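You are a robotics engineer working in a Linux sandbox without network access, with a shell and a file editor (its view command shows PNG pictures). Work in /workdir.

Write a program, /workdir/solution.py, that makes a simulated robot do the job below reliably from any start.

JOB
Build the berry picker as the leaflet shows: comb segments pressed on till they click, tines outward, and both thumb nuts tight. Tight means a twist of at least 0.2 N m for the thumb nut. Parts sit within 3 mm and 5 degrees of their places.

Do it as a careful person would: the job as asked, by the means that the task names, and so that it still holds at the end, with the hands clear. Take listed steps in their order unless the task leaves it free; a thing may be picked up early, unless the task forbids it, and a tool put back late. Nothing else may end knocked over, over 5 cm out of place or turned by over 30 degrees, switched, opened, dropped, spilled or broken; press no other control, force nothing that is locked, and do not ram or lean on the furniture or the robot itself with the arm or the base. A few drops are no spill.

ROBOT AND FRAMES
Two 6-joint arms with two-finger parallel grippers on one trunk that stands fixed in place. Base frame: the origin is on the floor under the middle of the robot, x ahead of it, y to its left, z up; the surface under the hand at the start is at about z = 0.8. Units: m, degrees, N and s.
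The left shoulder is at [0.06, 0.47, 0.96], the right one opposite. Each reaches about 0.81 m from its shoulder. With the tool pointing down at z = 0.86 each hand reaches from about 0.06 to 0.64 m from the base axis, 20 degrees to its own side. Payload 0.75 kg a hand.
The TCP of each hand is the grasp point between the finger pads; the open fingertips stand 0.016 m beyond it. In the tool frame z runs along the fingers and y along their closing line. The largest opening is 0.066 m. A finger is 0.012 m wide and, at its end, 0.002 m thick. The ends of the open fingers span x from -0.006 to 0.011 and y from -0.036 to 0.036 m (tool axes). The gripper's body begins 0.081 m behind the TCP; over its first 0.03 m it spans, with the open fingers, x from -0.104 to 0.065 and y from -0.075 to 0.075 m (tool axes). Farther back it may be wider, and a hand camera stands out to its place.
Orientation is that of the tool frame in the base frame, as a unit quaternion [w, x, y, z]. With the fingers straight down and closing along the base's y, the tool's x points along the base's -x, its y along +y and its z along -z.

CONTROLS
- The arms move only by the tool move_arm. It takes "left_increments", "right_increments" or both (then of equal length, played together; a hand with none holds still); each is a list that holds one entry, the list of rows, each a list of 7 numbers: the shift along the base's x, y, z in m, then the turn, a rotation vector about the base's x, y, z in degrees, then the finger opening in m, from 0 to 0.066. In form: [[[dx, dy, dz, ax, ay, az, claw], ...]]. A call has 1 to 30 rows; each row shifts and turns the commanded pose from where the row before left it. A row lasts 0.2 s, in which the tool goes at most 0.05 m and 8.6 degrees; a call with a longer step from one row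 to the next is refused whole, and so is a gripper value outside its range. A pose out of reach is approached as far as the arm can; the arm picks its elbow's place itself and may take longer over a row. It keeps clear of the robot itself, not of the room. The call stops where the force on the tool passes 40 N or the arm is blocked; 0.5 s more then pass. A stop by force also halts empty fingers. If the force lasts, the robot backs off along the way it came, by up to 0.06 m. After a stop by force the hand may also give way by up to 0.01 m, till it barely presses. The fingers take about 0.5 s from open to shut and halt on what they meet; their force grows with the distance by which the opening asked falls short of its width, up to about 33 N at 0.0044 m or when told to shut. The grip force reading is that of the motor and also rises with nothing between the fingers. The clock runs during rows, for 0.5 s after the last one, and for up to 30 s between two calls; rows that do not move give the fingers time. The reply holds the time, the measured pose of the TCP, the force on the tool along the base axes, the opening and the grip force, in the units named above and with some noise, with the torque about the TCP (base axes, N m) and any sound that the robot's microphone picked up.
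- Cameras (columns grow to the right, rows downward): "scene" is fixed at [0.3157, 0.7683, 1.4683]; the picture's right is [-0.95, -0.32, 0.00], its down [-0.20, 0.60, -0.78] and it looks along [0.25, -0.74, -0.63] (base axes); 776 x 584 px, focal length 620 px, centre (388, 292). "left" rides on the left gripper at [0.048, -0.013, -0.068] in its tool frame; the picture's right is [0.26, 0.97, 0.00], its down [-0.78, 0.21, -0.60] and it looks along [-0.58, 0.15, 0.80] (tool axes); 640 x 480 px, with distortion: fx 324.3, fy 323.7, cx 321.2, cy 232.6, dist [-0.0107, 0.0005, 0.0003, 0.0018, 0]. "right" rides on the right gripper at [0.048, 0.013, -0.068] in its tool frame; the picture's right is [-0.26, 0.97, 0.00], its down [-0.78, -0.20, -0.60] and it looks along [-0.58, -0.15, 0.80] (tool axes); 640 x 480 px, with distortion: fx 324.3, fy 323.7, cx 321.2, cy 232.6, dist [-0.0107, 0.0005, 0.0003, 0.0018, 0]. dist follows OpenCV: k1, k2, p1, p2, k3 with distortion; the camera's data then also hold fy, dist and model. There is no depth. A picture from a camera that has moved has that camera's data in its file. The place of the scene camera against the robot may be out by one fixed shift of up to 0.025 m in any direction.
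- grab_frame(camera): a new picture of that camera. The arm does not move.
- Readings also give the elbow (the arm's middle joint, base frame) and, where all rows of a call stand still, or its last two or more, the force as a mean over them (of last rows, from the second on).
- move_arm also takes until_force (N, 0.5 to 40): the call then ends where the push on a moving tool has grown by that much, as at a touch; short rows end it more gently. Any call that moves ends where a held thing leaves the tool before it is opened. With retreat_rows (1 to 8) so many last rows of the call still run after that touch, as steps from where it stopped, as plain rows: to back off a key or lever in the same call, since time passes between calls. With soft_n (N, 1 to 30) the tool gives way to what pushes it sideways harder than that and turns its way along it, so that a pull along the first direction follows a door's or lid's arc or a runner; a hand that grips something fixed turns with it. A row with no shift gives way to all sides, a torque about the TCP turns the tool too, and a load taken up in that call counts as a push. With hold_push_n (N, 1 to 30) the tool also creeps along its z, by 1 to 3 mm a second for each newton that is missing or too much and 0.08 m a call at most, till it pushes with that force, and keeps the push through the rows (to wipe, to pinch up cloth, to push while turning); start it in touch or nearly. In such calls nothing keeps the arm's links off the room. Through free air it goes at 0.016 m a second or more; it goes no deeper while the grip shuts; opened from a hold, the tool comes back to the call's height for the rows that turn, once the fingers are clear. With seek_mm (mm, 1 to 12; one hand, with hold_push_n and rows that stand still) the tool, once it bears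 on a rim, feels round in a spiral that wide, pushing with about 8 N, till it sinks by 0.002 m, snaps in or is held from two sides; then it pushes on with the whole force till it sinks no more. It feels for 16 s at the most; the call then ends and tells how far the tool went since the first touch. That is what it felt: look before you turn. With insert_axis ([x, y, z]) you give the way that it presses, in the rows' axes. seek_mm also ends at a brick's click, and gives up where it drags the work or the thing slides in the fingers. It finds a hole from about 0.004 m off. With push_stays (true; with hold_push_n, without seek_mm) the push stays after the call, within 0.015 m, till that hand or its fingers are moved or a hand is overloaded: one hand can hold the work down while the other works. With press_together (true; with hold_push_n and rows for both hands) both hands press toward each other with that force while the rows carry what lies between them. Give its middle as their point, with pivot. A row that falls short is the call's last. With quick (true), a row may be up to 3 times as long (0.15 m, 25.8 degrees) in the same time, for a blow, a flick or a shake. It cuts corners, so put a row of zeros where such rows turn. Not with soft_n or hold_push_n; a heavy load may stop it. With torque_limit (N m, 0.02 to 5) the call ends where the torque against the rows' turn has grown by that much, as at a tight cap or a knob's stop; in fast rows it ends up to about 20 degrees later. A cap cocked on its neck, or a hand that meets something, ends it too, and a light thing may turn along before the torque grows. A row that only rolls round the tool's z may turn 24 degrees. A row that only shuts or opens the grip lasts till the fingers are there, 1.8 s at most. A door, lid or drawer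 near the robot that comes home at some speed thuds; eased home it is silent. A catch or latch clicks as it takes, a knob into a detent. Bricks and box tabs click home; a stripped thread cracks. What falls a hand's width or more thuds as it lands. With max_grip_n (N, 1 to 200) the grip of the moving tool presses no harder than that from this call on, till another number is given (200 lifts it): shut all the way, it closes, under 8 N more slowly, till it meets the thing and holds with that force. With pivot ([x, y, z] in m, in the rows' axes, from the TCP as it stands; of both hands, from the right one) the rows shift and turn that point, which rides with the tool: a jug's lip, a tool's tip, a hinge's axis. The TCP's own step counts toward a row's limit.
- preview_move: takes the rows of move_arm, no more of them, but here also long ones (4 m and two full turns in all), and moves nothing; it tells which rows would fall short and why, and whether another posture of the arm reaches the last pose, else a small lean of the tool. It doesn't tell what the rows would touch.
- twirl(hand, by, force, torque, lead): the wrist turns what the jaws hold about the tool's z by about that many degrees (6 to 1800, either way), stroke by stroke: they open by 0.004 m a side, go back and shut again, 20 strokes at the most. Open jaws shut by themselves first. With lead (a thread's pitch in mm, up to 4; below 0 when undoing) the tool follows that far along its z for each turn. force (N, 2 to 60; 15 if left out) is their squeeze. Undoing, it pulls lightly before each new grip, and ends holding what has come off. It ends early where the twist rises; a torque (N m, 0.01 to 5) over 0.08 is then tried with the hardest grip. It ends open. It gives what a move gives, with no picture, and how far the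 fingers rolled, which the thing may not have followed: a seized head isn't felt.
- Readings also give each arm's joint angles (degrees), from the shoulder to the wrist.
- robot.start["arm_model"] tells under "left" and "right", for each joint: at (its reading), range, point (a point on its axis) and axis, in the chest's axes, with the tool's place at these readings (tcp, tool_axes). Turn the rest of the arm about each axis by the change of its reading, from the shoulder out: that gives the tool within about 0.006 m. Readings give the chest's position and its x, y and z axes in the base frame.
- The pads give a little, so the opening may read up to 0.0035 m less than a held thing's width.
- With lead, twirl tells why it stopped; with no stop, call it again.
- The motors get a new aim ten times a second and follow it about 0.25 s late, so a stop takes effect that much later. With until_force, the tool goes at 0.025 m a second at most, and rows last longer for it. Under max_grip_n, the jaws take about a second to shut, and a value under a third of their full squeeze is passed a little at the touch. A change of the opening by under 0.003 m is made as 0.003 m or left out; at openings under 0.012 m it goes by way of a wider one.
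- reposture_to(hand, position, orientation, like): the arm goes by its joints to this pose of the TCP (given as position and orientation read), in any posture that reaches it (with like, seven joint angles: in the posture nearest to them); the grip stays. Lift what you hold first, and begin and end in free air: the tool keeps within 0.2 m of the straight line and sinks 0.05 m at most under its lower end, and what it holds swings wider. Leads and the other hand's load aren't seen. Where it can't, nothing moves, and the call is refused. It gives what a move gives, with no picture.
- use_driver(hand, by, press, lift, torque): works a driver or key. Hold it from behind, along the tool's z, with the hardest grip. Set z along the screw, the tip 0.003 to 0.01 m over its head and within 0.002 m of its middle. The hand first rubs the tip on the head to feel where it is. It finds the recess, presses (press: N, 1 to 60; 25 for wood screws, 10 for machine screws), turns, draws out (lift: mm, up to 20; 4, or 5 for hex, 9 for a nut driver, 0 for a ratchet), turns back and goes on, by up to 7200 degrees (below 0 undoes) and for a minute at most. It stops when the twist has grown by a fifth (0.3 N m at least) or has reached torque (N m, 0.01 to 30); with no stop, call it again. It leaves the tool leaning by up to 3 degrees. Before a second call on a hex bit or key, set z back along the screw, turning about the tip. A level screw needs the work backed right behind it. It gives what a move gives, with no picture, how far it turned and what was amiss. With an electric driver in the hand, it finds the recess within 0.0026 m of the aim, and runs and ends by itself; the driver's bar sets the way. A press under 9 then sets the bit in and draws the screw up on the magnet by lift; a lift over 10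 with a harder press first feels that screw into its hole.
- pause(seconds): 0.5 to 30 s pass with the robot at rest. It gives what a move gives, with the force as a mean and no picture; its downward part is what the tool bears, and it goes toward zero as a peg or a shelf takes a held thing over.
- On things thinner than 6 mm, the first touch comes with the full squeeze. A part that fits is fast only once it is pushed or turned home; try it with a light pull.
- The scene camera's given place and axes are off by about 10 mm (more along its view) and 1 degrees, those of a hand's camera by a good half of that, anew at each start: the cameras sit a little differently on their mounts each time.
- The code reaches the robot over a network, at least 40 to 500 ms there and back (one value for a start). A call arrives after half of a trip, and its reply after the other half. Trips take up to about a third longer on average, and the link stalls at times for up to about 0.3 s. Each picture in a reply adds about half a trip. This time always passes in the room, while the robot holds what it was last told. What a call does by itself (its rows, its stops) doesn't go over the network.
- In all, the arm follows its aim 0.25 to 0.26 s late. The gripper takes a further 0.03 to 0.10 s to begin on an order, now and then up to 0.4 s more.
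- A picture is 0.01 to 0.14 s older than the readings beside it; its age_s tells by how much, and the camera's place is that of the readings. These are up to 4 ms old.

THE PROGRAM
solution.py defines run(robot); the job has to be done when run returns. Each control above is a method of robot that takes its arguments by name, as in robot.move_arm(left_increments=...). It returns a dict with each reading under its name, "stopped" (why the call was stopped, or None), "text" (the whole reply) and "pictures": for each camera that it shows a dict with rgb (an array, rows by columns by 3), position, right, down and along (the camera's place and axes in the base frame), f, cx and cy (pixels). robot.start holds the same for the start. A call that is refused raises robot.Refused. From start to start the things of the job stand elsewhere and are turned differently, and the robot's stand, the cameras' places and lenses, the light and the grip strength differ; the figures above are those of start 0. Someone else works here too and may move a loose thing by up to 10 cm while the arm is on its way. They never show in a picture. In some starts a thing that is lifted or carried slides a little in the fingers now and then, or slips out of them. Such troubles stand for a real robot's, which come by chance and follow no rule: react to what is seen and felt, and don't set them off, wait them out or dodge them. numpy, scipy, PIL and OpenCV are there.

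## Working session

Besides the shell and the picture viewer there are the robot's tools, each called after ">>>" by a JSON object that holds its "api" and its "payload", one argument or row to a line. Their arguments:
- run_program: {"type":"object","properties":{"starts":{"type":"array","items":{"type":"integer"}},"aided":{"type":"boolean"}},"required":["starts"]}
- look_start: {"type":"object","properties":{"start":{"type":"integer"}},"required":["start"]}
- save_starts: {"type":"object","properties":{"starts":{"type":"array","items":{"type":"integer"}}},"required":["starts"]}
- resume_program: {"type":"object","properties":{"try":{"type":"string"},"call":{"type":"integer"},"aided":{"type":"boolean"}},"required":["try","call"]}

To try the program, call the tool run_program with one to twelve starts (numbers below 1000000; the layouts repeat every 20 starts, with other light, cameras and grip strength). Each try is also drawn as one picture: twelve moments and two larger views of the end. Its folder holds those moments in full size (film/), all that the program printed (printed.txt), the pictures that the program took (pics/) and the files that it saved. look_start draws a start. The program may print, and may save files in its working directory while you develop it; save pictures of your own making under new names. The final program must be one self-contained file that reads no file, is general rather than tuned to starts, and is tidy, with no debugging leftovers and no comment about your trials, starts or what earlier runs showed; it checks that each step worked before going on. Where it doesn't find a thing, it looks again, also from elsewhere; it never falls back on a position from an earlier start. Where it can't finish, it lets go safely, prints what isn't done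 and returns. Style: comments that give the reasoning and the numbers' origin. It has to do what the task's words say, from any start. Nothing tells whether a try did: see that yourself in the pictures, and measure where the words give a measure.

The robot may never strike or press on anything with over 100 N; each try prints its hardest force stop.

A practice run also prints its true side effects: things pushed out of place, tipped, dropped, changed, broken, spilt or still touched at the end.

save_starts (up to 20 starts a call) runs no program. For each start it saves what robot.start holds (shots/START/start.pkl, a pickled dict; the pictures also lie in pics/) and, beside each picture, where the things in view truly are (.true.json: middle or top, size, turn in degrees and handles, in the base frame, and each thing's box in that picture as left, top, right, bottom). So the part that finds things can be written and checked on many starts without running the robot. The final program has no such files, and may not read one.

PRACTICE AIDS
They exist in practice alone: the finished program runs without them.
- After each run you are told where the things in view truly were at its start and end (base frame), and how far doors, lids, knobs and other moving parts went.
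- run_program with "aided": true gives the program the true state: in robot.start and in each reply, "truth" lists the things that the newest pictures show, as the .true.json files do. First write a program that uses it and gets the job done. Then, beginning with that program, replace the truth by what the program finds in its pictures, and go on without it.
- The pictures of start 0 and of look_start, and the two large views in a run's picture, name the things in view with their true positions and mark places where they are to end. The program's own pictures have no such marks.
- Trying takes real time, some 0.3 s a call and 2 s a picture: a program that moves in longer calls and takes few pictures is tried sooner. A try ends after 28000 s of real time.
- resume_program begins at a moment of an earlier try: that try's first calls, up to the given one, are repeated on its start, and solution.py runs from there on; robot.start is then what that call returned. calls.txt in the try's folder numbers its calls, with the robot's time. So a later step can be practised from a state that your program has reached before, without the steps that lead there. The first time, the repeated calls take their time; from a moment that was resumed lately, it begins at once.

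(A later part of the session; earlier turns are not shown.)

```bash
cd /workdir && cat src/g_bench.py
```

```text
# ---------------------------------------------------------------------------
# What is where: keeping track of the parts in the hands' pictures.
# ---------------------------------------------------------------------------
# Shares of edge points met. A part in its place gives 0.45 to 0.8, in deep shade down to 0.3;
# a wrong place gives 0.2, seldom more.
GOOD_FIT, FAIR_FIT = 0.45, 0.28
SEARCH_FIT = 0.37       # the best of many wrong places scores higher than a single one
STOCK = dict({kind: len(seats) for kind, seats in SEATS.items()}, board=1)
# Where each hand looks straight down, on its own side of the floor: together they see all of the board twice.
SURVEY = np.array([(0.1, 0.18, 0), (-0.1, 0.12, 0), (-0.08, 0.32, 0), (0.08, 0.3, 0)])
EVERYWHERE = (0, 0), (0.3, 0.52)    # middle and half size of the board, with a margin


class Bench:
    def __init__(self, robot):
        self.robot = robot
        self.arms = [Arm(robot, 'left'), Arm(robot, 'right')]
        self.floor, self.board = Part('floor', np.eye(4)), None
        self.parts = [self.floor]
        self.floor_seen = self.floor.T
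        self.chance = np.random.default_rng(0)
        for arm in self.arms:   # till the floor is found, the work frame is where both hands reach well
            arm.base = pose((-0.45, 0, -0.81))

    def besides(self, *parts):
        return [p for p in self.parts if p not in parts and all(p is not arm.load for arm in self.arms)]

    def built(self):
        return [p for p in self.parts if p.seat is not None]

    def loose(self, *kinds):
        return [p for p in self.besides() if p.kind in (kinds or SEATS) and p.seat is None]

    def free_seats(self, kind):
        return [pose(np.array(seat) * MM) for seat in SEATS[kind][sum(p.kind == kind for p in self.built()):]]

    def lacking(self, kind):
        return STOCK[kind] - sum(p.kind == kind for p in self.parts)

    def assembly(self):
        """The floor with all that is built on it, as one shape."""
        shape = Shape()
        shape.add(self.floor.shape, np.eye(4))
        for part in self.built():
            shape.add(part.shape, part.seat)
        return shape.done()

    def move_floor(self, T):
        self.floor.T = flat(*T[:2, 3], 0, yaw_of(T))
        for part in self.built():
            part.T = self.floor.T @ part.seat

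    def in_the_way(self, arm, picture, shape, T, leave_out):
        """The things that may hide some of a shape at T (camera's axes), as fit wants them."""
        back = inv(arm.tool_at(picture.q) @ arm.lens())
        things = [(p.shape, back @ p.T) for p in self.besides(*leave_out) if p.kind not in ('board', 'surroundings')]
        if arm.load and arm.load not in leave_out:
            things.append((arm.load.shape, inv(arm.lens()) @ arm.hold))
        middle = apply(T, shape.middle)

        def may_hide(other, U):
            at = apply(U, other.middle)
            share = np.clip(at @ middle / (middle @ middle), 0, 1)
            return np.linalg.norm(at - share * middle) < other.span + share * shape.span
        return [thing for thing in things if may_hide(*thing)]

    def sight(self, arm, picture, shape, T, doubt, leave_out):
        """Fits a shape that is expected at T. Adds to the fit its pose in the work frame: as this
        arm sees it from here (seen), and with the camera's share of the difference taken off (true)."""
        guess, both = arm.expect(picture.q, T), doubt + arm.doubt_of(picture.q, T)
        found = fit(picture, shape, guess, both, self.in_the_way(arm, picture, shape, guess, leave_out))
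        step = between(guess, found.T)
        found.seen, found.true = nudge(T, step), nudge(T, doubt @ np.linalg.solve(both, step))
        return found

    def sight_floor(self, arm, picture):
        """Follows the floor, which lies loose, with what is built on it. Returns its pose as this
        arm sees it from here; if it is all but hidden, as it was last seen."""
        shape, built, fits = self.assembly(), self.built(), []
        for shift in (1.5, 6):
            doubt = spread((shift, shift, 0.01), (0.01, 0.01, shift / 2))
            fits.append(self.sight(arm, picture, shape, self.floor.T, doubt, [self.floor, *built]))
            note('floor', fits[-1], between(self.floor.T, fits[-1].seen))
            if fits[-1].score > GOOD_FIT:
                break
        found = fits[-1] if fits[-1].score > fits[0].score + 0.08 else fits[0]
        # A wide search that comes back to the same place vouches for a poor score.
        agreed = np.linalg.norm(fits[0].T[:3, 3] - fits[-1].T[:3, 3]) < 1 * MM
        if found.score > FAIR_FIT - 0.05 * agreed and found.firm >= 40:
            self.floor_seen = found.seen
            self.move_floor(found.true)
        elif found.firm >= 100:
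            raise Missing(self.floor)
        return self.floor_seen

    def sight_loose(self, arm, picture, part, doubt):
        """Follows a part that lies about, give or take doubt in mm and degrees.
        Returns its pose as this arm sees it."""
        found = self.sight(arm, picture, part.shape, part.T, lying_doubt(part.T, doubt, doubt), [part])
        note(part.kind, found, between(part.T, found.seen))
        if found.score < FAIR_FIT:
            raise Missing(part)
        part.T = found.true
        return found.seen

    def sight_load(self, arm, picture):
        """Checks how the part sits between the fingers; tells whether it has been seen there.

        One camera tells little along its line of sight, so the hold found at the picking stands
        until the part has plainly slid down the pads or turned on them."""
        pads = pose(TIP - Z * 6 * MM)
        roll = 3.0 if arm.load.kind in ('gate', 'lid') else 0.3      # these two are held by round bars
        # The small parts are too light to turn on the pads by themselves.
        handicap = 0.03 if arm.load.kind in ('comb', 'nut') and not arm.pressed else 0.001

        def fit_at(hold, shift, turn):
            A = adjoint(inv(hold) @ pads)
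            doubt = A @ spread((shift, 0.15, shift), (roll, turn, 0.3)) @ A.T
            return fit(picture, arm.load.shape, inv(arm.lens()) @ hold, doubt, tries=2)

        kept, down = fit_at(arm.taken, 0.3, 0.4), -arm.tool[2, :3] * (1, 0, 1)
        others = [fit_at(shifted(arm.taken, down * way * MM), 1.2, 0.5) for way in range(-6, 22, 3)]
        others += [fit_at(pads @ pose(turn=rot(Y * angle * DEG)) @ inv(pads) @ arm.taken, 1.0, 2.5)
                   for angle in range(-45, 46, 5) if angle and handicap * abs(angle) < 0.4]
        for other in others:
            other.score *= min(other.count / max(kept.count, 1), 1)
            other.score -= handicap * abs(rotvec(arm.lens() @ other.T @ inv(arm.taken))[1]) / DEG
        slid = max(others, key=lambda other: other.score)
        note('held ' + arm.load.kind, kept, between(inv(arm.lens()) @ arm.taken, kept.T))
        if slid.score > max(kept.score + 0.1, 0.4) and slid.firm > 20:
            note('     SLID', slid, between(inv(arm.lens()) @ arm.taken, slid.T))
            arm.hold = arm.taken = arm.lens() @ slid.T
        elif kept.score > FAIR_FIT:
            arm.hold = arm.lens() @ kept.T
        return max(kept.score, slid.score) > FAIR_FIT

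    def go(self, arm, q):
        """Takes an arm to joint angles q round all that is known to stand about."""
        for other in self.arms:
            if other is not arm and np.abs(other.q - other.park).max() > 5 * DEG:
                self.travel(other, other.park)
        self.travel(arm, q)

    def travel(self, arm, q):
        arm.bias = np.zeros(6)
        way = plan_way(arm, q, self.besides())
        if way is None:
            raise Trouble('no free way for the %s arm' % arm.name)
        if not arm.follow(way, rest=2):
            raise Trouble('the %s arm was stopped on its way' % arm.name)

    def look(self, arm, target, offset, up=0.35):
        """A picture of a point from an offset to it, or from as near there as the arm reaches."""
        inward = unit((apply(arm.footing(), arm.shoulder) - target) * (1, 1, 0))
        for shift in (*np.arange(0, 0.21, 0.02), -0.05, -0.1):
            q = viewpoint(arm, target, target + offset + inward * shift, self.besides(), up)
            if q is not None:
                self.go(arm, q)
                return arm.photo()
        return None

    def look_aslant(self, arm, distance, heading, elevation, target=Z * 0.02):
        """heading counts in degrees from the arm's shoulder toward the robot's middle."""
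        inward = unit((apply(arm.footing(), arm.shoulder) - target) * (1, 1, 0))
        level = rot(Z * -arm.sign * heading * DEG) @ inward
        return self.look(arm, target, distance * (level * np.cos(elevation * DEG) + Z * np.sin(elevation * DEG)))

    def learn_fingers(self, arm, picture):
        """The fingers in a picture tell where the camera sits on the hand."""
        picture.free[:] = True
        guess, doubt = arm.expect(None, np.eye(4)), arm.doubt_of(None, np.eye(4))
        found = fit(picture, make_blades(picture.gap), guess, doubt)
        found = fit(picture, make_blades(picture.gap), found.T, doubt / 10 + ARM_NOISE)
        note('blades', found, between(guess, found.T))
        if found.score > 0.4:
            arm.learn(None, np.eye(4), found)
        arm.mask_fingers(picture)
        picture.camera = arm.tool_at(picture.q) @ arm.lens()

    def learn_floor(self, arm, picture):
        guess, doubt = arm.expect(picture.q, self.floor.T), arm.doubt_of(picture.q, self.floor.T)
        found = fit(picture, self.floor.shape, guess, doubt)
        note('learn floor', found, between(arm.expect(picture.q, self.floor.T), found.T))
        if found.score < GOOD_FIT or found.count < 150:
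            return False
        arm.learn(picture.q, self.floor.T, found)
        return True

    def find_floor(self, arm, picture):
        """Searches a picture for the floor, and ties the arm's work frame to it."""
        self.learn_fingers(arm, picture)
        fits = []
        for _, T in Overhead([picture], (0, 0), (0.35, 0.5)).search(self.floor.shape, 0, 4):
            for quarter in range(4):     # its outline is all but square; the pegs tell its front
                guess = inv(picture.camera) @ T @ flat(0, 0, 0, quarter * np.pi / 2)
                sight = unit(inv(guess)[:3, 3])
                doubt = spread(3, 3)
                doubt[:3, :3] += np.outer(sight, sight) * (15 * MM) ** 2
                found = fit(picture, self.floor.shape, guess, doubt)
                fits.append(fit(picture, self.floor.shape, found.T, doubt / 4))
        found = max(fits, key=lambda f: f.score * min(f.count, 300))
        say('   floor search', np.array([f.score for f in fits]), found.count)
        if found.score < GOOD_FIT or found.count < 150:
            return False
        T = picture.camera @ found.T
        arm.base = inv(flat(*T[:3, 3], yaw_of(T))) @ arm.base
        arm.learn(picture.q, np.eye(4), found)
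        return True

    def calibrate(self, arm):
        """Learns an arm's errors from views of the floor all round. Returns the pictures."""
        unlearnt = arm.base, arm.errors, arm.doubt
        for heading, aside in ((20, 0), (-30, 0), (50, 0), (0, 0.2), (0, -0.2), (10, 0)):
            (arm.base, arm.errors, arm.doubt), arm.sightings = unlearnt, []
            pictures, agreed = [self.look_aslant(arm, 0.32, heading, 58, Y * aside)], 0
            if not pictures[0] or not self.find_floor(arm, pictures[0]):
                continue
            for i, view in enumerate(((-10, 38), (-60, 42), (40, 38), (85, 45))):
                arm.grip = OPEN if i % 2 else 0.04
                picture = self.look_aslant(arm, 0.25, *view)
                if picture:
                    self.learn_fingers(arm, picture)
                    agreed += self.learn_floor(arm, picture)
                    pictures.append(picture)
                if i == 1 and not agreed:
                    break
            if agreed >= 2:
                return pictures
        raise Trouble('the floor of the picker is nowhere to be seen')

    def arm_for(self, target):
        """The nearer of the empty hands, opened so that it sees as much as it can."""
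        arm = min((arm for arm in self.arms if not arm.load),
                  key=lambda arm: np.linalg.norm(apply(arm.footing(), arm.shoulder) - target))
        arm.grip = OPEN
        return arm

    def look_down(self, target, arm=None):
        """A picture from above. No two are taken from quite the same place, so that a second
        look has other shadows and glare."""
        offset = Z * 0.34 + self.chance.uniform(-0.02, 0.02, 3)
        return self.look(arm or self.arm_for(target), target * (1, 1, 0), offset, up=0.1)

    def confirm(self, pictures, shape, T, leave_out=(), doubt=3.0):
        """Fits a guess in the three pictures that show it best. Returns its score and its pose."""
        def worth(picture):
            guess = inv(picture.camera) @ T
            others = self.in_the_way(picture.arm, picture, shape, guess, leave_out)
            count = len(visible_edges(picture, shape, guess, others)[0])
            return count * picture.camera[2, 3] / (guess[:3, 3] ** 2).sum()
        worths = np.array([worth(picture) for picture in pictures])
        views = [pictures[i] for i in np.argsort(-worths)[:3] if worths[i] > 0.4 * worths.max()]
        scores = []
        for picture, shift in [(p, doubt) for p in views[:1]] + [(p, 0.7) for p in views[::-1]]:
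            turn = shift * MM / max(shape.span, 0.06) / DEG
            found = self.sight(picture.arm, picture, shape, T, lying_doubt(T, shift, turn), leave_out)
            scores.append(found.score)
            T = found.true if found.score > FAIR_FIT else T
        return np.mean(scores[1:] or [0]), T

    def claim_edges(self, picture):
        """Marks the known parts' edges, so that a search does not take them for another part's."""
        for part in [self.floor, *self.built(), *self.loose()]:
            T = inv(picture.camera) @ part.T
            others = self.in_the_way(picture.arm, picture, part.shape, T, [part])
            for pixel, normal in zip(*visible_edges(picture, part.shape, T, others)[2:4]):
                ends = np.rint(pixel + np.outer((-3, 3), normal[::-1] * (1, -1))).astype(int).tolist()
                cv2.line(picture.claimed, *ends, 1, 3)

    def is_free(self, shape, T):
        return not any(overlap(shape, T, p.shape, p.T) for p in self.besides() if p.kind not in ('board', 'rack'))

    def guesses(self, overhead, kind, rest, height):
        """Where a thing may lie in a given way at about a given height, the likeliest first."""
        for likely, T in overhead.search(rest.shape, height, 40, 1 if rest.quarters else SYMMETRY[kind]):
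            T[2, 3] = 0
            if kind == 'board' or not self.board:
                poses = [T]
            elif kind in SLOTS and not rest.quarters and overhead.may_be_slot(T @ SLOTS[kind]):
                poses = [shifted(T, -Z * SLOTS[kind][2, 3])]
            else:
                poses = [T, resting(rest.shape, T, [self.board]), resting(rest.shape, T, self.besides())]
            for i, U in enumerate(poses):
                is_new = not any(np.allclose(U, other, atol=1 * MM) for other in poses[:i])
                if is_new and abs(U[2, 3] - height) < 10 * MM and self.is_free(rest.shape, U):
                    yield likely, U

    def finds_of(self, overhead, kind, fallen):
        """Places where a kind of thing seems to be, as (merit, kind, pose). It stands in a rack, on
        the board or on the table; if it may have fallen, it lies any way up, also on other things."""
        heights = [4] if kind in SLOTS else [0] if kind == 'board' else [0, -12]
        if fallen and kind != 'board':
            heights = [0, -12, 12] + [80] * (kind == 'nut')
        finds = []
        for rest, height in itertools.product(rests_of(kind)[:None if fallen else 1], heights):
            guesses = self.guesses(overhead, kind, rest, height * MM)
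            for likely, guess in itertools.islice(guesses, self.lacking(kind) + 4):
                score, T = self.confirm(overhead.pictures, SHAPES[kind], guess @ rest.T)
                if FAIR_FIT < score < GOOD_FIT:
                    again = self.confirm(overhead.pictures, SHAPES[kind], T, doubt=6.0)
                    score, T = again if again[0] > score + 0.05 else (score, T)
                if score > SEARCH_FIT and overhead.has_its_colour(kind, T):
                    oddness = 0.04 * bool(rest.quarters) + 0.08 * (guess[2, 3] > 7 * MM)
                    finds.append((score + likely / 2 - oddness, kind, T))
                    say('         cand', kind, '%.2f %.2f' % (score, likely), (T[:3, 3] / MM).round(), round(tilt_of(T) / DEG))
        return finds

    def discover(self, pictures, middle, half, fallen=True, hints=()):
        """Searches pictures for the things that are not accounted for; hints are (kind, pose) of
        places to try as well. A side and a back look much alike, so all kinds compete for each place."""
        overhead = Overhead(pictures, middle, half)
        for picture in pictures:
            self.claim_edges(picture)
        for kinds in (['board'], SEATS):
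            finds = [(*find, False) for kind in filter(self.lacking, kinds)
                     for find in self.finds_of(overhead, kind, fallen)]
            for kind, guess in (hint for hint in hints if hint[0] in kinds):
                score, T = self.confirm(pictures, SHAPES[kind], guess, doubt=1.0)
                finds += [(score + 0.25, kind, T, True)] * bool(score > SEARCH_FIT and overhead.has_its_colour(kind, T))
            for _, kind, T, hinted in sorted(finds, key=lambda find: -find[0]):
                if self.lacking(kind) and (hinted or self.is_free(SHAPES[kind], T)):
                    say('found', kind, '%.2f' % _, (T[:3, 3] / MM).round(), round(yaw_of(T) / DEG), round(tilt_of(T) / DEG))
                    self.take_in(Part(kind, T))
                else: say('      no', kind, '%.2f' % _, (T[:3, 3] / MM).round(), round(yaw_of(T) / DEG), round(tilt_of(T) / DEG))

    def take_in(self, part):
        self.parts.append(part)
        if part.kind == 'board':
            self.board, part.T = part, flat(*part.T[:2, 3], 0, wrap(2 * yaw_of(part.T)) / 2)
            self.parts.append(Part('surroundings', part.T))
        elif part.kind in SLOTS and 3 * MM < part.T[2, 3] < 7.5 * MM and tilt_of(part.T) < 10 * DEG:
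            rack = Part('rack', part.T @ SLOTS[part.kind])
            self.parts = [p for p in self.parts
                          if p.kind != 'rack' or np.linalg.norm(p.T[:3, 3] - rack.T[:3, 3]) > 0.03] + [rack]

    def get_ready(self):
        """Finds the floor, learns both arms' errors by it, and takes stock."""
        pictures = []
        for arm in self.arms:
            arm.anchor(arm.park)
        for arm in self.arms:
            arm.base = self.arms[0].footing()
            pictures += self.calibrate(arm)
            arm.grip = OPEN
            for target in SURVEY * (1, -arm.sign, 1):
                picture = self.look_down(target, arm)
                if picture:
                    self.learn_floor(arm, picture)
                    pictures.append(picture)
        for picture in pictures:
            picture.camera = picture.arm.tool_at(picture.q) @ picture.arm.lens()
        self.discover(pictures, *EVERYWHERE, fallen=False)
        for _ in range(2):
            if any(map(self.lacking, STOCK)):
                self.survey()
        if not self.board:
            raise Trouble('the board is nowhere to be seen')

    def search(self, pictures, middle, half, hints=()):
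        """Like discover, but each find has to stand up to two looks from nearby and aslant,
        which also tell best which way up it lies."""
        known, examined = list(self.parts), []
        for rounds_left in (2, 1, 0):
            self.parts = list(known)
            self.discover(pictures, middle, half, hints=hints)
            places = [apply(p.T, p.shape.middle) for p in self.loose() if p not in known]
            places = [at for at in places if all(np.linalg.norm(at - other) > 0.04 for other in examined)]
            if not (places and rounds_left):
                return
            examined += places
            pictures = pictures + [picture for at in places for picture in self.look_closely(at)]

    def look_closely(self, at):
        return list(filter(None, [self.look_aslant(self.arm_for(at), 0.19, heading, 52, at) for heading in (-50, 50)]))

    def look_over(self, targets):
        pictures = list(filter(None, map(self.look_down, targets)))
        if not pictures:
            raise Trouble('no hand can look there')
        return pictures

    def look_around(self, T):
        return self.look_over([T[:3, 3] + rot(Z * angle * DEG) @ X * 0.05 for angle in (60, 180, 300)])

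    def survey(self):
        """Looks all over the board, checks the loose parts' places, and searches for what lacks."""
        pictures = self.look_over([target * (1, side, 1) + self.chance.uniform(-0.04, 0.04, 3)
                                   for side in (1, -1) for target in SURVEY])
        for part in self.loose():
            score, part.T = self.confirm(pictures, part.shape, part.T, [part])
            if score < FAIR_FIT:
                self.parts.remove(part)
        self.search(pictures, *EVERYWHERE)

    def find_floor_again(self):
        pictures, shape = self.look_around(self.floor.T), self.assembly()
        guesses = [T for _, T in Overhead(pictures, self.floor.T[:2, 3], (0.26, 0.26)).search(shape, 0, 6)]
        finds = [self.confirm(pictures, shape, T, [self.floor, *self.built()]) for T in [self.floor.T, *guesses]]
        score, T = max(finds, key=lambda find: find[0])
        say('floor again', score, between(self.floor.T, T) / SC)
        if score < FAIR_FIT:
            raise Missing(self.floor)
        self.move_floor(T)
        self.floor.lost, self.floor_seen = False, self.floor.T

    def find_again(self, part):
        """Searches for a part round the place where it was, and then everywhere. It may also be
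        there still, or have dropped into its seat."""
        self.parts.remove(part)
        hints = [(part.kind, T) for T in [part.T] + [self.floor.T @ seat for seat in self.free_seats(part.kind)[:1]]]
        self.search(self.look_around(part.T), part.T[:2, 3], (0.22, 0.22), hints)
        if self.lacking(part.kind):
            self.survey()
```

```bash
cd /workdir && cat src/f_find.py && cat src/z_run.py && cat src/i_job.py
```

```text
# ---------------------------------------------------------------------------
# Searching: pictures are laid onto level planes, where the top edges of an
# upright part look the same from everywhere and can be matched by a stencil.
# ---------------------------------------------------------------------------
CELL = 2 * MM
HEADINGS = np.arange(16) * np.pi / 8


@functools.lru_cache(None)
def stencil(shape):
    """A shape's edges from straight above: points, the headings out of the shape, and their stuff."""
    eye = Z * 100.0
    points, out, _, seen = shape.outline(eye)
    keep = seen & (np.abs(shape.tangents[:, 2]) < 0.3) & (shape.stuff != HOLE) & ~shape.hides(points, eye)
    if WOOD in shape.stuff:
        keep &= shape.stuff != METAL    # the floor's pegs are too fine for the cells
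    keep = np.flatnonzero(keep)[::max(keep.sum() // 60, 1)]
    return points[keep], np.arctan2(out[keep, 1], out[keep, 0]), shape.stuff[keep]


class Overhead:
    """Several pictures of a square or oblong of the work frame."""

    def __init__(self, pictures, middle, half):
        axes = [np.arange(m - h, m + h, CELL) for m, h in zip(middle, half)]
        self.grid = np.stack(np.meshgrid(*axes, indexing='ij'), -1)
        self.pictures, self.known = pictures, {}

    def edges(self, level, stuff):
        """For each heading and cell, how much the pictures show an edge of that stuff there."""
        if (level, stuff) not in self.known:
            points = np.dstack([self.grid, np.full(self.grid.shape[:2], level)])
            total = np.zeros((len(HEADINGS), *points.shape[:2]), np.float32)
            weights = np.full(points.shape[:2], 0.02, np.float32)
            for picture in self.pictures:
                local = apply(inv(picture.camera), points)
                pixels = picture.project(local)
                steep = (picture.camera[2, 3] - level) / np.linalg.norm(local, axis=2)
                weight = np.float32(steep ** 3 * (picture.shows(pixels, 6) & (local[..., 2] > 0.03) & (steep > 0.45)))
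                column, row, columns, rows = cv2.boundingRect(np.uint8(weight > 0))
                if min(rows, columns) > 2:
                    box = np.s_[row:row + rows, column:column + columns]
                    total[:, box[0], box[1]] += weight[box] * edges_by_heading(picture.sample(pixels[box]), stuff)
                    weights += weight
            self.known[level, stuff] = np.uint8(255 * total / weights)
        return self.known[level, stuff]

    def shown_in(self, colour, points):
        """The largest share of the points that any one picture shows in a colour."""
        most = 0
        for picture in self.pictures:
            pixels = picture.project(apply(inv(picture.camera), points))
            u, v, _ = hues(picture.sample(pixels[None])[0])
            suits = {BOARD: (u < -0.03) & (v - u > 0.14), RED: u > 0.3, YELLOW: v - u > 0.2}[colour]
            most = max(most, np.mean(picture.shows(pixels) & suits))
        return most

    def may_be_slot(self, T):
        """Along a rack's slot the board is hidden on both sides."""
        return all(self.shown_in(BOARD, apply(T, np.linspace((-35, y, 6), (35, y, 6), 15) * MM)) < 0.3
                   for y in (-13, 13))

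    def has_its_colour(self, kind, T):
        """The edges of the board and the table might pass for those of a plain plate."""
        shape = SHAPES[kind]
        inside = apply(T, (shape.probes[::9] + shape.middle) / 2)
        return kind not in SLOTS or self.shown_in(shape.stuff[0], inside) > 0.5

    def search(self, shape, height, most, symmetry=1):
        """The likeliest poses of a shape that stands at a height, the best first, with their scores."""
        points, headings, stuff = stencil(shape)
        levels = np.round((points[:, 2] + height) / (3 * MM)) * 3 * MM
        rim = int(np.linalg.norm(points[:, :2], axis=1).max() / CELL) + 1
        maps = {key: np.pad(self.edges(*key), ((0, 0), (rim, rim), (rim, rim))) for key in set(zip(levels, stuff))}
        # Each of the outline's four sides has to be there, or any long edge would pass for a part.
        sides = np.where(stuff == TINE, 4, np.rint(headings / (np.pi / 2)) % 4)
        sides = [np.flatnonzero(sides == side) for side in np.unique(sides)]
        rows, columns = self.grid.shape[:2]
        best, best_yaw = np.zeros((2, rows, columns), np.float32)
        for yaw in np.arange(0, 360 / symmetry, 3) * DEG:
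            cells = np.rint((points @ rot(Z * yaw).T)[:, :2] / CELL).astype(int) + rim
            bins = np.rint((headings + yaw) / HEADINGS[1]).astype(int) % len(HEADINGS)
            score = np.ones((rows, columns), np.float32)
            for side in sides:
                total = np.zeros((rows, columns), np.uint16)
                for i in side:
                    total += maps[levels[i], stuff[i]][bins[i], cells[i, 0]:, cells[i, 1]:][:rows, :columns]
                score *= total * np.float32(0.9 / 255 / len(side)) + np.float32(0.1)
            best_yaw[score > best] = yaw
            best = np.maximum(best, score)
        best, found = best ** (1 / len(sides)), []
        for _ in range(most):
            cell = np.unravel_index(best.argmax(), best.shape)
            found.append((best[cell], flat(*self.grid[cell], height, best_yaw[cell])))
            cv2.circle(best, (int(cell[1]), int(cell[0])), int(11 * MM / CELL), 0, -1)
        return found


def edges_by_heading(colour, stuff):
    u, v, light = hues(colour)
    if stuff == BLACK:      # a comb's head is about as bright as the board, but grey instead of green
        green = (v - u) / 2
        board = np.clip(np.percentile(green, 75), 0.09, 0.2)
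        filled = soft(np.abs(green + 0.125 - board), 0.06, 0.025) * soft(light, 5.5, 5.3) * soft(np.abs(u), 0.25, 0.15)
    elif stuff == RED:      # a wall's top often borders on its own flank
        filled = soft(u, 0.35, 0.55)
    along_x, along_y = (cv2.Sobel(colour, cv2.CV_32F, *order) / 8 for order in ((0, 1), (1, 0)))
    xx, yy, xy = (along_x ** 2).sum(2), (along_y ** 2).sum(2), (along_x * along_y).sum(2)
    heading = 0.5 * np.arctan2(2 * xy, xx - yy)
    contrast = (xx + yy) / (4.0 + 0.06 * colour.mean(2)) ** 2
    rows, columns = np.indices(heading.shape, np.float32)

    def beside(image):
        return (cv2.remap(image, columns + step * np.sin(heading), rows + step * np.cos(heading),
                          cv2.INTER_LINEAR, borderMode=cv2.BORDER_REPLICATE) for step in (-1.5, 1.5))
    agree = np.cos(heading - np.float32(HEADINGS)[:, None, None])
    if stuff in (BLACK, RED):
        behind, ahead = beside(np.float32(filled))
        suits = np.where(agree > 0, behind * (1 - 0.4 * ahead), ahead * (1 - 0.4 * behind))
        contrast *= 4
    else:
        behind, ahead = beside(colour)
        suits = np.where(agree > 0, likeness(stuff, behind, ahead), likeness(stuff, ahead, behind))
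    return contrast / (1 + contrast) * suits * soft(np.abs(agree), 0.86, 0.97)


def resting(shape, T, parts):
    """The pose in which a shape settles from T: on the table, on the parts, or across their edges."""
    T = flat(*T[:2, 3], 0, yaw_of(T))
    points = np.vstack([np.linspace(corners, np.roll(corners, 2, 0), 12).reshape(-1, 3) for corners in shape.corners]
                       + [shape.probes])
    ground = np.full(len(points), SHAPES['board'].low[2])
    for part in parts:
        if np.linalg.norm(apply(part.T, part.shape.middle) - apply(T, shape.middle)) < part.shape.span + shape.span:
            ground = np.maximum(ground, part.shape.heights(part.T, apply(T, points)))
    # Its middle sinks as low as it can, by a shift and two tilts, with no point underground.
    lift = np.c_[np.ones(len(points)), points[:, 1], -points[:, 0]]
    z, *tilt = linprog((1, 0, 0), -lift, points[:, 2] - ground, bounds=(-0.5, 0.5)).x
    return nudge(T, np.r_[0, 0, z, tilt, 0])


def run(robot):
    builder = Builder(robot)
    try:
        builder.get_ready()
        builder.build()
    except Exception as error:      # whatever it is, the hands have to let go safely
        print('Giving up:', error)
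    builder.hands_clear()
    undone = builder.undone()
    print('Not done: ' + '; '.join(undone) if undone else 'The berry picker is built.')


# ---------------------------------------------------------------------------
# The job: the leaflet's steps, each tried till it has worked.
# ---------------------------------------------------------------------------
# Where the floor suits both arms best (base frame), and from how far off that makes no odds.
HANDY, NEAR_ENOUGH = np.array([0.385, -0.035, 0.8]), 0.055
ATTEMPTS = 9
STOPOVER_COST = 2.5


class Builder(Handler):
    rack_drawn = False

    def handy_place(self):
        """Where the floor is to be slid, if it lies at the edge of the arms' reach."""
        way = apply(self.arms[0].footing(), HANDY) * (1, 1, 0)
        return pose(unit(way) * np.clip(np.linalg.norm(way) - NEAR_ENOUGH, 0, 0.1))

    def spaces(self):
        """The room that the picker takes up: where it is, and on the way that it has yet to slide."""
        way = glide(self.floor.T, self.handy_place(), 40 * MM, np.pi) if self.free_seats('bar') else []
        return [Part('space', T) for T in (self.floor.T, *way)]

    def intruders(self):
        return [p for p in self.loose() if room(p.shape, p.T, self.spaces()) < 4 * MM]

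    def blockers(self, kind, seat):
        way = [self.floor.T @ seat, *way_in(kind, self.floor.T @ seat)]
        return [p for p in self.loose() if min(room(SHAPES[kind], T, [p]) for T in way) < 4 * MM]

    def station(self, part):
        return Station(part.kind, part.T, self.besides(part))

    def shift(self, part, carry):
        self.pick(part, carry)
        self.put_down(carry.arm, carry.end)

    def tidy(self, kind, seat):
        """Rights what has fallen over, and moves away what lies where the picker needs room.
        Parts of the kind that comes next may stay there, unless they block each other's way."""
        for _ in range(12):
            blocking = self.blockers(kind, seat)
            may_stay = [p for p in self.loose(kind) if p not in blocking or [p] == blocking]
            plans = itertools.chain(
                ((p, plan_righting(self.arms, self.station(p), self.board.T, self.spaces()))
                 for p in self.loose() if rest_of(p).quarters),
                ((p, plan_stopover(self.arms, self.station(p), None, self.board.T, self.spaces())[1])
                 for p in blocking + self.intruders() if p not in may_stay))
            plan = next((plan for plan in plans if plan[1]), None)
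            if plan is None:
                return
            say('TIDY')
            self.shift(*plan)

    def plan_step(self, kind, seat):
        """The handiest part for a seat, its next carry, and whether that ends at the seat."""
        parts = [p for p in self.loose(kind) if kind == 'gate' or not rest_of(p).quarters]
        best, plan = np.inf, None
        for group in (self.blockers(kind, seat), self.intruders(), parts):
            for part in [p for p in parts if p in group]:
                start, rest = self.station(part), rest_of(part)
                turn = LAID_FLAT if rest.quarters else np.eye(4)
                end = Station(kind, self.floor.T @ seat @ turn, start.parts, way_in(kind, self.floor.T @ seat, turn))
                carry = plan_carry(self.arms, start, end, best)
                if carry:
                    best, plan = carry.cost, (part, carry, True)
                if best > STOPOVER_COST and not (kind == 'gate' and carry):     # the gate stands on a narrow edge
                    cost, carry = plan_stopover(self.arms, start, end, self.board.T, self.spaces(),
                                                best - STOPOVER_COST, rest)
                    if carry:
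                        best, plan = cost + STOPOVER_COST, (part, carry, False)
            if plan:
                break
        return plan

    def draw_rack_nearer(self):
        """The back may stand out of reach; then its rack is drawn in by the gate, which stands in
        front of it. Just once and by 35 mm, as nothing may end 5 cm out of place."""
        gates = [p for p in self.loose('gate') if room(p.shape, p.T, [q for q in self.parts if q.kind == 'rack']) < 0]
        carry = gates and not self.rack_drawn and plan_carry(self.arms, self.station(gates[0]), self.station(gates[0]))
        if not carry:
            return False
        arm = carry.arm
        self.take_hold(gates[0], carry)
        self.rack_drawn, arm.load, at = True, None, gates[0].T[:3, 3]
        moved = self.drag(arm, unit((apply(arm.footing(), arm.shoulder) - at) * (1, 1, 0)) * 35 * MM)
        for part in self.parts:
            if part.kind in ('rack', 'back', 'gate') and np.linalg.norm(part.T[:3, 3] - at) < 0.08:
                part.T = moved @ part.T
        self.let_go(arm)
        return True

    def seat_load(self, arm, seat):
        """Builds the held part in. While the hand has the floor by it, that is slid nearer."""
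        self.build_in(arm, seat)
        way = self.handy_place()[:3, 3] - self.floor.T[:3, 3]
        slide = self.free_seats('bar') and np.linalg.norm(way) > 20 * MM and not self.intruders()
        part, arm.load = arm.load, None
        part.fast = part.kind == 'comb' and arm.clicked
        part.seat = shifted(seat, Z * NUT_TRAVEL * (part.kind == 'nut'))
        part.T = self.floor.T @ part.seat
        if slide:
            self.move_floor(self.drag(arm, way) @ self.floor.T)
        self.let_go(arm)
        self.inspect(arm, part)

    def fill_seat(self, kind, seat):
        """Builds in the handiest part of a kind, by way of a free spot if need be."""
        for _ in range(5):
            for arm in self.arms:
                if arm.load:
                    return self.seat_load(arm, seat)
            if not self.loose(kind):
                self.survey()
            self.tidy(kind, seat)
            plan = self.plan_step(kind, seat)
            if plan is None:
                # A push would only topple a thin part that stands.
                lying = [p for p in self.loose(kind) if kind not in SLOTS or tilt_of(p.T) > 15 * DEG]
                if lying:
                    self.push_out(lying[0])
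                elif not (kind == 'back' and self.loose(kind) and self.draw_rack_nearer()):
                    raise Trouble('no %s can be brought to its place' % kind)
                continue
            part, carry, direct = plan
            if not direct:
                self.shift(part, carry)
                continue
            carry.seat = inv(self.floor.T) @ carry.end
            if kind == 'lid':
                # The plate will hide the picker from the hand's camera, so the empty hand looks first.
                carry.arm.grip = OPEN
                self.go(carry.arm, carry.arm.joints_for(way_in(kind, carry.end, carry.grasp.T)[0]))
                self.sight_floor(carry.arm, carry.arm.photo())
            self.pick(part, carry)
        raise Trouble('the %s gets no nearer to its place' % kind)

    def withdraw(self):
        """Takes the hands straight up from the work."""
        for arm in self.arms:
            if not arm.load and arm.grip < 0.01:
                self.squeeze(arm, arm.gap + 12 * MM)
            self.lift(arm, min(0.04, 0.15 - arm.tool[2, 3]))

    def empty_hands(self):
        for arm in self.arms:
            if arm.load:
                self.set_aside(arm)

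    def recover(self, attempt):
        """Clears up after a mishap and finds what is lost; every third time it takes stock anew.
        If merely the floor has moved, the held part stays in the hand."""
        self.withdraw()
        keep = attempt == 1 and self.floor.lost
        if self.floor.lost:
            self.find_floor_again()
        if not keep:
            self.empty_hands()
        for part in [p for p in self.parts if p.lost]:
            self.find_again(part)
        if attempt % 3 == 0:
            self.parts = [p for p in self.parts if p not in self.loose()]
            self.survey()

    def persist(self, done, step, *arguments):
        """Tries a step till it is done, each time in other postures if there are any."""
        for arm in self.arms:
            arm.shunned = []
        for attempt in range(ATTEMPTS):
            try:
                if attempt:
                    self.recover(attempt)
                if not done():
                    step(*arguments)
                return
            except Trouble as trouble:
                print('Trying again:', trouble)
                for arm in self.arms:
                    arm.shunned.append(arm.q)
                on_trouble(self)
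        raise Trouble('a step has gone wrong %d times' % ATTEMPTS)

    def build(self):
        fasten = dict(comb=self.press_on_top, nut=self.tighten)
        for kind in SEATS:
            for seat in self.free_seats(kind):
                count = len(self.built())
                self.persist(lambda: len(self.built()) > count, self.fill_seat, kind, seat)
                print('In its place:', NAMES[kind])
                report(self); checkpoint(self, kind)
                for part in self.built():
                    if part.kind in fasten and not part.fast:
                        self.persist(lambda: part.fast, fasten[part.kind], part)
                        report(self); checkpoint(self, 'fast')
        gate = next(p for p in self.built() if p.kind == 'gate')
        self.persist(lambda: gate.fast, self.settle_gate, gate)

    def undone(self):
        doubts = dict(comb='has not clicked', nut='is not tight', gate='may hang off the middle')
        counts = {kind: len(self.free_seats(kind)) for kind in SEATS}
        return (['%d x %s not built in' % (count, NAMES[kind]) for kind, count in counts.items() if count]
                + ['a %s %s' % (NAMES[p.kind], doubts[p.kind])
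                   for p in self.built() if p.kind in doubts and not p.fast])

    def lower_and_release(self, arm):
        """The last resort: down till something bears the held part, so that it does not fall."""
        for _ in range(30):
            height = arm.tool[2, 3]
            arm.line(shifted(arm.tool, -Z * 12 * MM), shift=4 * MM, rest=2)
            if height - arm.tool[2, 3] < 3 * MM:
                break
        arm.load.T, arm.load = arm.tool @ arm.hold, None
        self.let_go(arm)

    def hands_clear(self):
        """Puts down what is still held, and takes both hands away from the work."""
        for attempt in range(4):
            try:
                self.withdraw()
                for arm in self.arms:
                    if arm.load:
                        (self.set_aside if attempt < 2 else self.lower_and_release)(arm)
                for arm in self.arms:
                    self.travel(arm, arm.park)
                return
            except Trouble as trouble:
                print('While clearing the hands:', trouble)
```

```bash
cd /workdir && cat src/c_zparts.py && cat w/t83.py w/cal2.py w/replay.py w/ed.py; ls w/cals | wc -l; nproc
```

```text
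# ---------------------------------------------------------------------------
# The parts, in mm, measured from many views of them. Each has its origin in the
# middle of its underside and the floor's axes: x from the comb to the back, z up.
# ---------------------------------------------------------------------------
PLATE = 9.0          # thickness of the floor and of the handle plate
WALL = 62.0          # height of the sides and the back
ROD_X, ROD_Y, ROD_TOP = 11.5, 61.5, 94.0
COMB_X, COMB_PITCH = -54.0, 18.0
BACK_X, NOTCH_X = 59.0, -30.0


def make_floor():
    s = Shape()
    s.box((-65, 65), (-68, 68), (0, PLATE), WOOD)
    for i, x in itertools.product(range(6), (COMB_X - 5.5, COMB_X + 5.5)):
        stud = (x, (i - 2.5) * COMB_PITCH)
        s.bar(stud, 2, PLATE, PLATE + 10, 2.35, METAL, pitch=4, cone=1.5)
        s.ring(np.r_[stud, PLATE + 10], Z, 1.4, METAL, 4)
    for (x, y), side in itertools.product([(COMB_X, ROD_Y), (50, ROD_Y), (BACK_X, 35)], (-1, 1)):
        s.bar((x, side * y), 2, PLATE, PLATE + 14, 3.0, METAL, cone=1.2)
        s.ring(np.r_[x, side * y, PLATE + 13], Z, 2.9, METAL, 6)
    for side in (-1, 1):
        s.bar((ROD_X, side * ROD_Y), 2, PLATE, ROD_TOP, 2.75, METAL, cone=2)
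        s.ring(np.r_[ROD_X, side * ROD_Y, ROD_TOP], Z, 1.9, METAL, 6)
    return s.done()


def make_comb():
    s = Shape()
    s.box((-11, 11), (-8.5, 8.5), (0, 18), BLACK, pitch=1.5)
    for y in (-4.5, 4.5):
        s.bar((y, 4.0), 0, -87, -11, 1.5, TINE, pitch=4)
    for x in (-5.5, 5.5):
        s.ring(np.r_[x, 0, 0], -Z, 2.6, HOLE, 8)
    return s.done()


def make_bar():
    s = Shape()
    s.prism([(-68, 0), (-55, 0), (-55, 19), (55, 19), (55, 0), (68, 0), (68, 28), (-68, 28)],
            0, -9.8, 9.8, METAL,
            [[(-68, 19), (68, 19), (68, 28), (-68, 28)],
             [(-68, 0), (-55, 0), (-55, 28), (-68, 28)], [(55, 0), (68, 0), (68, 28), (55, 28)]])
    for side in (-1, 1):
        s.ring(np.r_[0, side * ROD_Y, 28], Z, 3.5, HOLE)
        s.ring(np.r_[0, side * ROD_Y, 0], -Z, 3.5, HOLE)
    return s.done()


def make_side():
    s = Shape()
    s.prism([(0, -42), (28.3, -42), (28.3, -65), (41.5, -65), (WALL, -42), (WALL, -35), (53, -35),
             (53, -25), (WALL, -25), (WALL, 65), (0, 65)], 1, -6.5, 6.5, RED,
            [[(0, -42), (53, -42), (53, 65), (0, 65)],
             [(28.3, -65), (41.5, -65), (WALL, -42), (WALL, -35), (28.3, -35)],
             [(28.3, -25), (WALL, -25), (WALL, 65), (28.3, 65)]])
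    for x in (ROD_X, 50):
        s.ring(np.r_[x, 0, WALL], Z, 3.4, HOLE)
        s.ring(np.r_[x, 0, 0], -Z, 3.4, HOLE)
    return s.done()


def make_back():
    s = Shape()
    s.box((-6, 6), (-54, 54), (0, WALL), RED)
    for y in (-35, 35):
        s.ring(np.r_[0, y, WALL], Z, 3.4, HOLE)
    return s.done()


def make_gate():
    s = Shape()
    s.box((-2, 2), (-52, 52), (0, 48), YELLOW)
    s.bar((48, 0), 1, -67, 67, 3.9, YELLOW)
    for side in (-1, 1):
        s.ring(np.r_[0, side * 67, 48], Y * side, 3.9, YELLOW)
    return s.done()


def make_flap():
    """All that stands out of the gate in the shade under the handle plate: its two upright edges."""
    s = Shape()
    for side in (-1, 1):
        s.edge((-2, side * 52, 11), (-2, side * 52, 38), -X, Y * side, YELLOW, pitch=1)
    s.solid([(-2, -52), (2, -52), (2, 52), (-2, 52)], 2, 0, 48)
    return s.done()


def make_lid():
    """The handle plate."""
    s = Shape()
    s.box((-53.5, 53.5), (-68, 68), (0, PLATE), WOOD)
    for side in (-1, 1):
        s.box(sorted((side * 41.5, side * 50.5)), (-8.5, 8.5), (PLATE, 51), WOOD)
        s.ring(np.r_[0, side * ROD_Y, PLATE], Z, 3.4, HOLE)
        for x in np.arange(-38, 39, 4.0):    # the grip is a barrel, 22 mm across in its middle
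            s.edge((x - 1, 0, 41.5), (x + 1, 0, 41.5), X, X, RED, count=1,
                   radius=side * (11.1 - 2.0 * (x / 41.5) ** 2))
    angles = np.arange(8) * np.pi / 4
    s.solid(np.c_[np.cos(angles), np.sin(angles)] * 9.5 + (0, 41.5), 0, -41.5, 41.5)
    return s.done()


def make_nut():
    s = Shape()
    s.bar((0, 0), 2, 4, 15, 13, YELLOW, pitch=2)
    s.ring(np.r_[0, 0, 16], Z, 12.55, YELLOW, 36)
    s.ring(np.r_[0, 0, 4], -Z, 13, YELLOW, 36)
    s.ring(np.r_[0, 0, 16], Z, 3.05, HOLE, 16)
    s.solid([(-5, -5), (5, -5), (5, 5), (-5, 5)], 2, 0, 4)      # the hub on which it stands
    return s.done()


def make_rack():
    """The half of a rack that holds one thin part."""
    s = Shape()
    s.box((-45, 45), (-22, 22), (0, 18), WOOD, pitch=4)
    return s.done()


def make_space():
    """The room that the picker takes up. Its tines stand out over the board, 11 mm above it."""
    s = Shape()
    s.box((-143, -65), (-52, 52), (-15, 25), TINE, pitch=8)
    s.box((-61, 61), (-64, 64), (0, 100), WOOD, pitch=8)
    return s.done()


def make_board():
    """The work board, with its origin on top."""
    s = Shape()
    s.box((-210, 210), (-380, 380), (-15, 0), BOARD, pitch=12)
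    return s.done()


def make_surroundings():
    """What stands round the board and is tall: a grow bag off its left end, the leaflet behind."""
    s = Shape()
    angles = np.arange(20) * np.pi / 10
    for radius, low, high in ((158, -15, 75), (172, 75, 235)):
        s.prism(np.c_[np.cos(angles), np.sin(angles)] * radius + (-16, 581), 2, low, high, BLACK, pitch=25)
    s.box((235, 400), (-500, 500), (-15, 400), BLACK, pitch=100)
    return s.done()


SHAPES = dict(board=make_board(), surroundings=make_surroundings(),
              floor=make_floor(), comb=make_comb(), bar=make_bar(), side=make_side(),
              back=make_back(), gate=make_gate(), lid=make_lid(), nut=make_nut(),
              flap=make_flap(), rack=make_rack(), space=make_space())


NAMES = dict(comb='comb segment', bar='clamp bar', side='side', back='back', gate='gate', lid='handle plate',
             nut='thumb nut')
# Where the parts belong on the floor, in the leaflet's order.
SEATS = dict(comb=[(COMB_X, (2.5 - i) * COMB_PITCH, PLATE) for i in range(6)],
             bar=[(COMB_X, 0, PLATE)],
             side=[(0, ROD_Y, PLATE), (0, -ROD_Y, PLATE)],
             back=[(BACK_X, 0, PLATE)],
             gate=[(NOTCH_X, 0, PLATE + 53 + 3.9 - 48)],
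             lid=[(ROD_X, 0, PLATE + WALL)],
             nut=[(ROD_X, ROD_Y, 2 * PLATE + WALL), (ROD_X, -ROD_Y, 2 * PLATE + WALL)])
# The way in, from where a part clears its neighbours: x and z from its seat, and a turn about z.
# The back and the gate have little play between the sides, so they go in askew and are squared in there.
WAYS_IN = dict(comb=[(0, 27, 0)], bar=[(0, 32, 0)], side=[(0, 102, 0)], lid=[(0, 40, 0)], nut=[(0, 31, 0)],
               back=[(-22, 74, 28), (-22, 42, 28), (-22, 38, 0), (0, 34, 0)],
               gate=[(0, 73, 26), (0, 34, 26), (0, 29, 0)])
# Where it has to be threaded on or in: the height above its seat, and the points of it that must hit.
ENTRIES = dict(comb=[(10, [(-11, 0, 0), (11, 0, 0)])],
               bar=[(15, [(0, -ROD_Y, 0), (0, ROD_Y, 0)])],
               side=[(85, [(ROD_X, 0, 0)]), (14, [(50, 0, 0)])],
               back=[(14, [(0, -35, 0), (0, 35, 0)])],
               gate=[(7, [(0, -ROD_Y, 48), (0, ROD_Y, 48)])],
               lid=[(23, [(0, -ROD_Y, 0), (0, ROD_Y, 0)])],
               nut=[(14, [(0, 0, 0)])])
# How many turns about its z leave a part looking the same.
SYMMETRY = dict(board=2, floor=1, comb=1, side=1, bar=2, back=2, gate=2, lid=2, nut=24)
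# The thin parts come standing in the slots of racks: a slot's pose in the part's frame.
SLOTS = dict(side=flat(10 * MM, 0, -6 * MM), back=flat(0, 0, -6 * MM, np.pi / 2), gate=flat(0, 0, -6 * MM, np.pi / 2))
# How a part may lie after a fall, as turns in degrees from upright: first the ways from which one
# quarter turn of a hand rights it, then those that take two.
FALLEN = dict(comb=([90 * X, -90 * X, 90 * Y], [180 * X]), bar=([90 * X], [90 * Y, 180 * X]),
              side=([90 * Y], [90 * X, -90 * X, 180 * X]), back=([90 * X], [90 * Y]),
              gate=([], [90 * Y]), nut=([90 * X], [180 * X]))
# A fallen gate is not righted, but laid into its notches as it is, and swings down by itself.
LAID_FLAT = pose(Z * 48 * MM, rot(-90 * DEG * Y)) @ pose(-Z * 48 * MM)


class Rest:
    """One way for a part to lie: its pose T over a spot on the board, and its shape so turned."""

    def __init__(self, kind, turn, quarters):
        self.T, self.quarters, self.shape = pose(turn=rot(turn * DEG)), quarters, Shape()
        self.T[:2, 3] = -self.T[:2, 2] * SHAPES[kind].middle[2]
        self.T[2, 3] = -apply(self.T, SHAPES[kind].hull)[:, 2].min() if quarters else 0
        self.shape.add(SHAPES[kind], self.T)
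        self.shape.done()


@functools.lru_cache(None)
def rests_of(kind):
    """Upright comes first."""
    return [Rest(kind, turn, quarters)
            for quarters, turns in enumerate(([0 * X], *FALLEN.get(kind, ()))) for turn in turns]


@functools.lru_cache(None)
def twins(kind):
    return np.array([pose(turn=rot(Z * 2 * np.pi * i / SYMMETRY[kind])) for i in range(SYMMETRY[kind])])


def rest_of(part):
    """Which of these ways a part lies."""
    return max(rests_of(part.kind), key=lambda rest: ((part.T @ twins(part.kind))[:, 2, :3] @ rest.T[2, :3]).max())
from cal2 import *
for f in sorted(glob.glob('cals/*.pkl'))[int(sys.argv[1])::2]:
    b,P,n=opened(f); o=Overhead(P,*EVERYWHERE); out=[]
    for likely,T in o.search(SHAPES['board'],0,4,2):
        score,U=b.confirm(P,SHAPES['board'],T)
        strips=[np.linspace((-190,s*365,0),(190,s*365,0),40) for s in(-1,1)]+[np.linspace((s*195,-200,0),(s*195,200,0),40) for s in(-1,1)]
        g=min(o.shown_in(BOARD,apply(U,s*MM)) for s in strips)
        out.append('%s l%.2f s%.2f g%.2f'%((U[:2,3]/MM).round().astype(int),likely,score,g))
    print(n,' | '.join(out),flush=True)
from replay import *
def opened(f):
    st=pickle.load(open(f,'rb')); n=int(f.split('start')[-1][:-4]); r=Fake.__new__(Fake); r.start=pickle.load(open(f'/workdir/shots/{n%20}/start.pkl','rb'))
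    b=Re(r); P=[]
    for a,d in zip(b.arms,st['arms']): a.__dict__.update(d)
    for fn,i,q,gap in st['pics']:
        p=Picture(load(fn)); a=p.arm=b.arms[i]; p.q,p.gap=q,gap; p.camera=a.tool_at(q)@a.lens(); a.mask_fingers(p); P.append(p)
    return b,P,n
# replays get_ready on the pictures of an unaided run
from eng import *
import eng, sys, json, time
def load(f):
    d=json.load(open(f)); d['rgb']=cv2.imread(f[:-5]+'.png')[...,::-1].copy(); return d
class Out(BaseException): pass
class Fake:
    def __init__(s,run,most=999):
        n=int(run.split('start')[-1]); s.start=pickle.load(open(f'/workdir/shots/{n%20}/start.pkl','rb'))
        for c in ('left','right'): s.start['pictures'][c]=load(f'{run}/pics/000_{c}.json')
        s.files=sorted([f for f in glob.glob(run+'/pics/*.json') if '/000_' not in f and 'true' not in f and 'scene' not in f],key=lambda f:int(f.split('/')[-1].split('_')[0]))[:most]
    def grab_frame(s,camera):
        if not s.files or camera not in s.files[0].split('/')[-1]: raise Out()
        return dict(pictures={camera:load(s.files.pop(0))})
class Re(Builder):
    def travel(s,arm,q):
        way=plan_way(arm,q,s.besides()); s.last=(arm,way); arm.q=q; arm.gap=arm.grip-.0001
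ALL=[]
def ph(s):
    p=plain_photo(s); s.q=p.q; ALL.append(p); return p
Arm.photo=ph
Arm.anchor=lambda s,q:setattr(s,"q",q)
def replay(run,most=999):
    n=int(run.split('start')[-1]); r=Fake(run,most)
    if os.path.exists(f'/workdir/shots/{n}/start.pkl'): r.start=pickle.load(open(f'/workdir/shots/{n}/start.pkl','rb'))
    else: r.start=pickle.load(open(f'/workdir/shots/{n%20}/start.pkl','rb'))
    b=Re(r); ALL.clear()
    try: b.get_ready()
    except Out: print('out of pictures')
    return b
if __name__=='__main__':
    b=replay(sys.argv[1]); arm,way=b.last
    print([(p.kind,(p.T[:3,3]/MM).round().tolist()) for p in b.parts])
    print(arm.name); [print((arm.tool_at(q)[:3,3]/MM).round(), arm.chain(q)[:3,3],(q/DEG).round()) for q in way]
    pickle.dump([(p.rgb,p.camera) for p in ALL],open('/tmp/all.pkl','wb'))
def sub(path, old, new, n=1):
    s=open(path).read()
    assert s.count(old)>=1, (path, old)
    open(path,'w').write(s.replace(old,new) if n==0 else s.replace(old,new,n))
def span(path, a, b, new):
    s=open(path).read(); i=s.index(a); j=s.index(b,i) if b else len(s)
    open(path,'w').write(s[:i]+new+s[j:])
A,B,C,CZ,D,E,F,G,H=['/workdir/src/%s.py'%n for n in 'a_geom b_shape c_pic c_zparts d_arm e_plan f_find g_bench h_act'.split()]
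I='/workdir/src/i_job.py'
79
2
```

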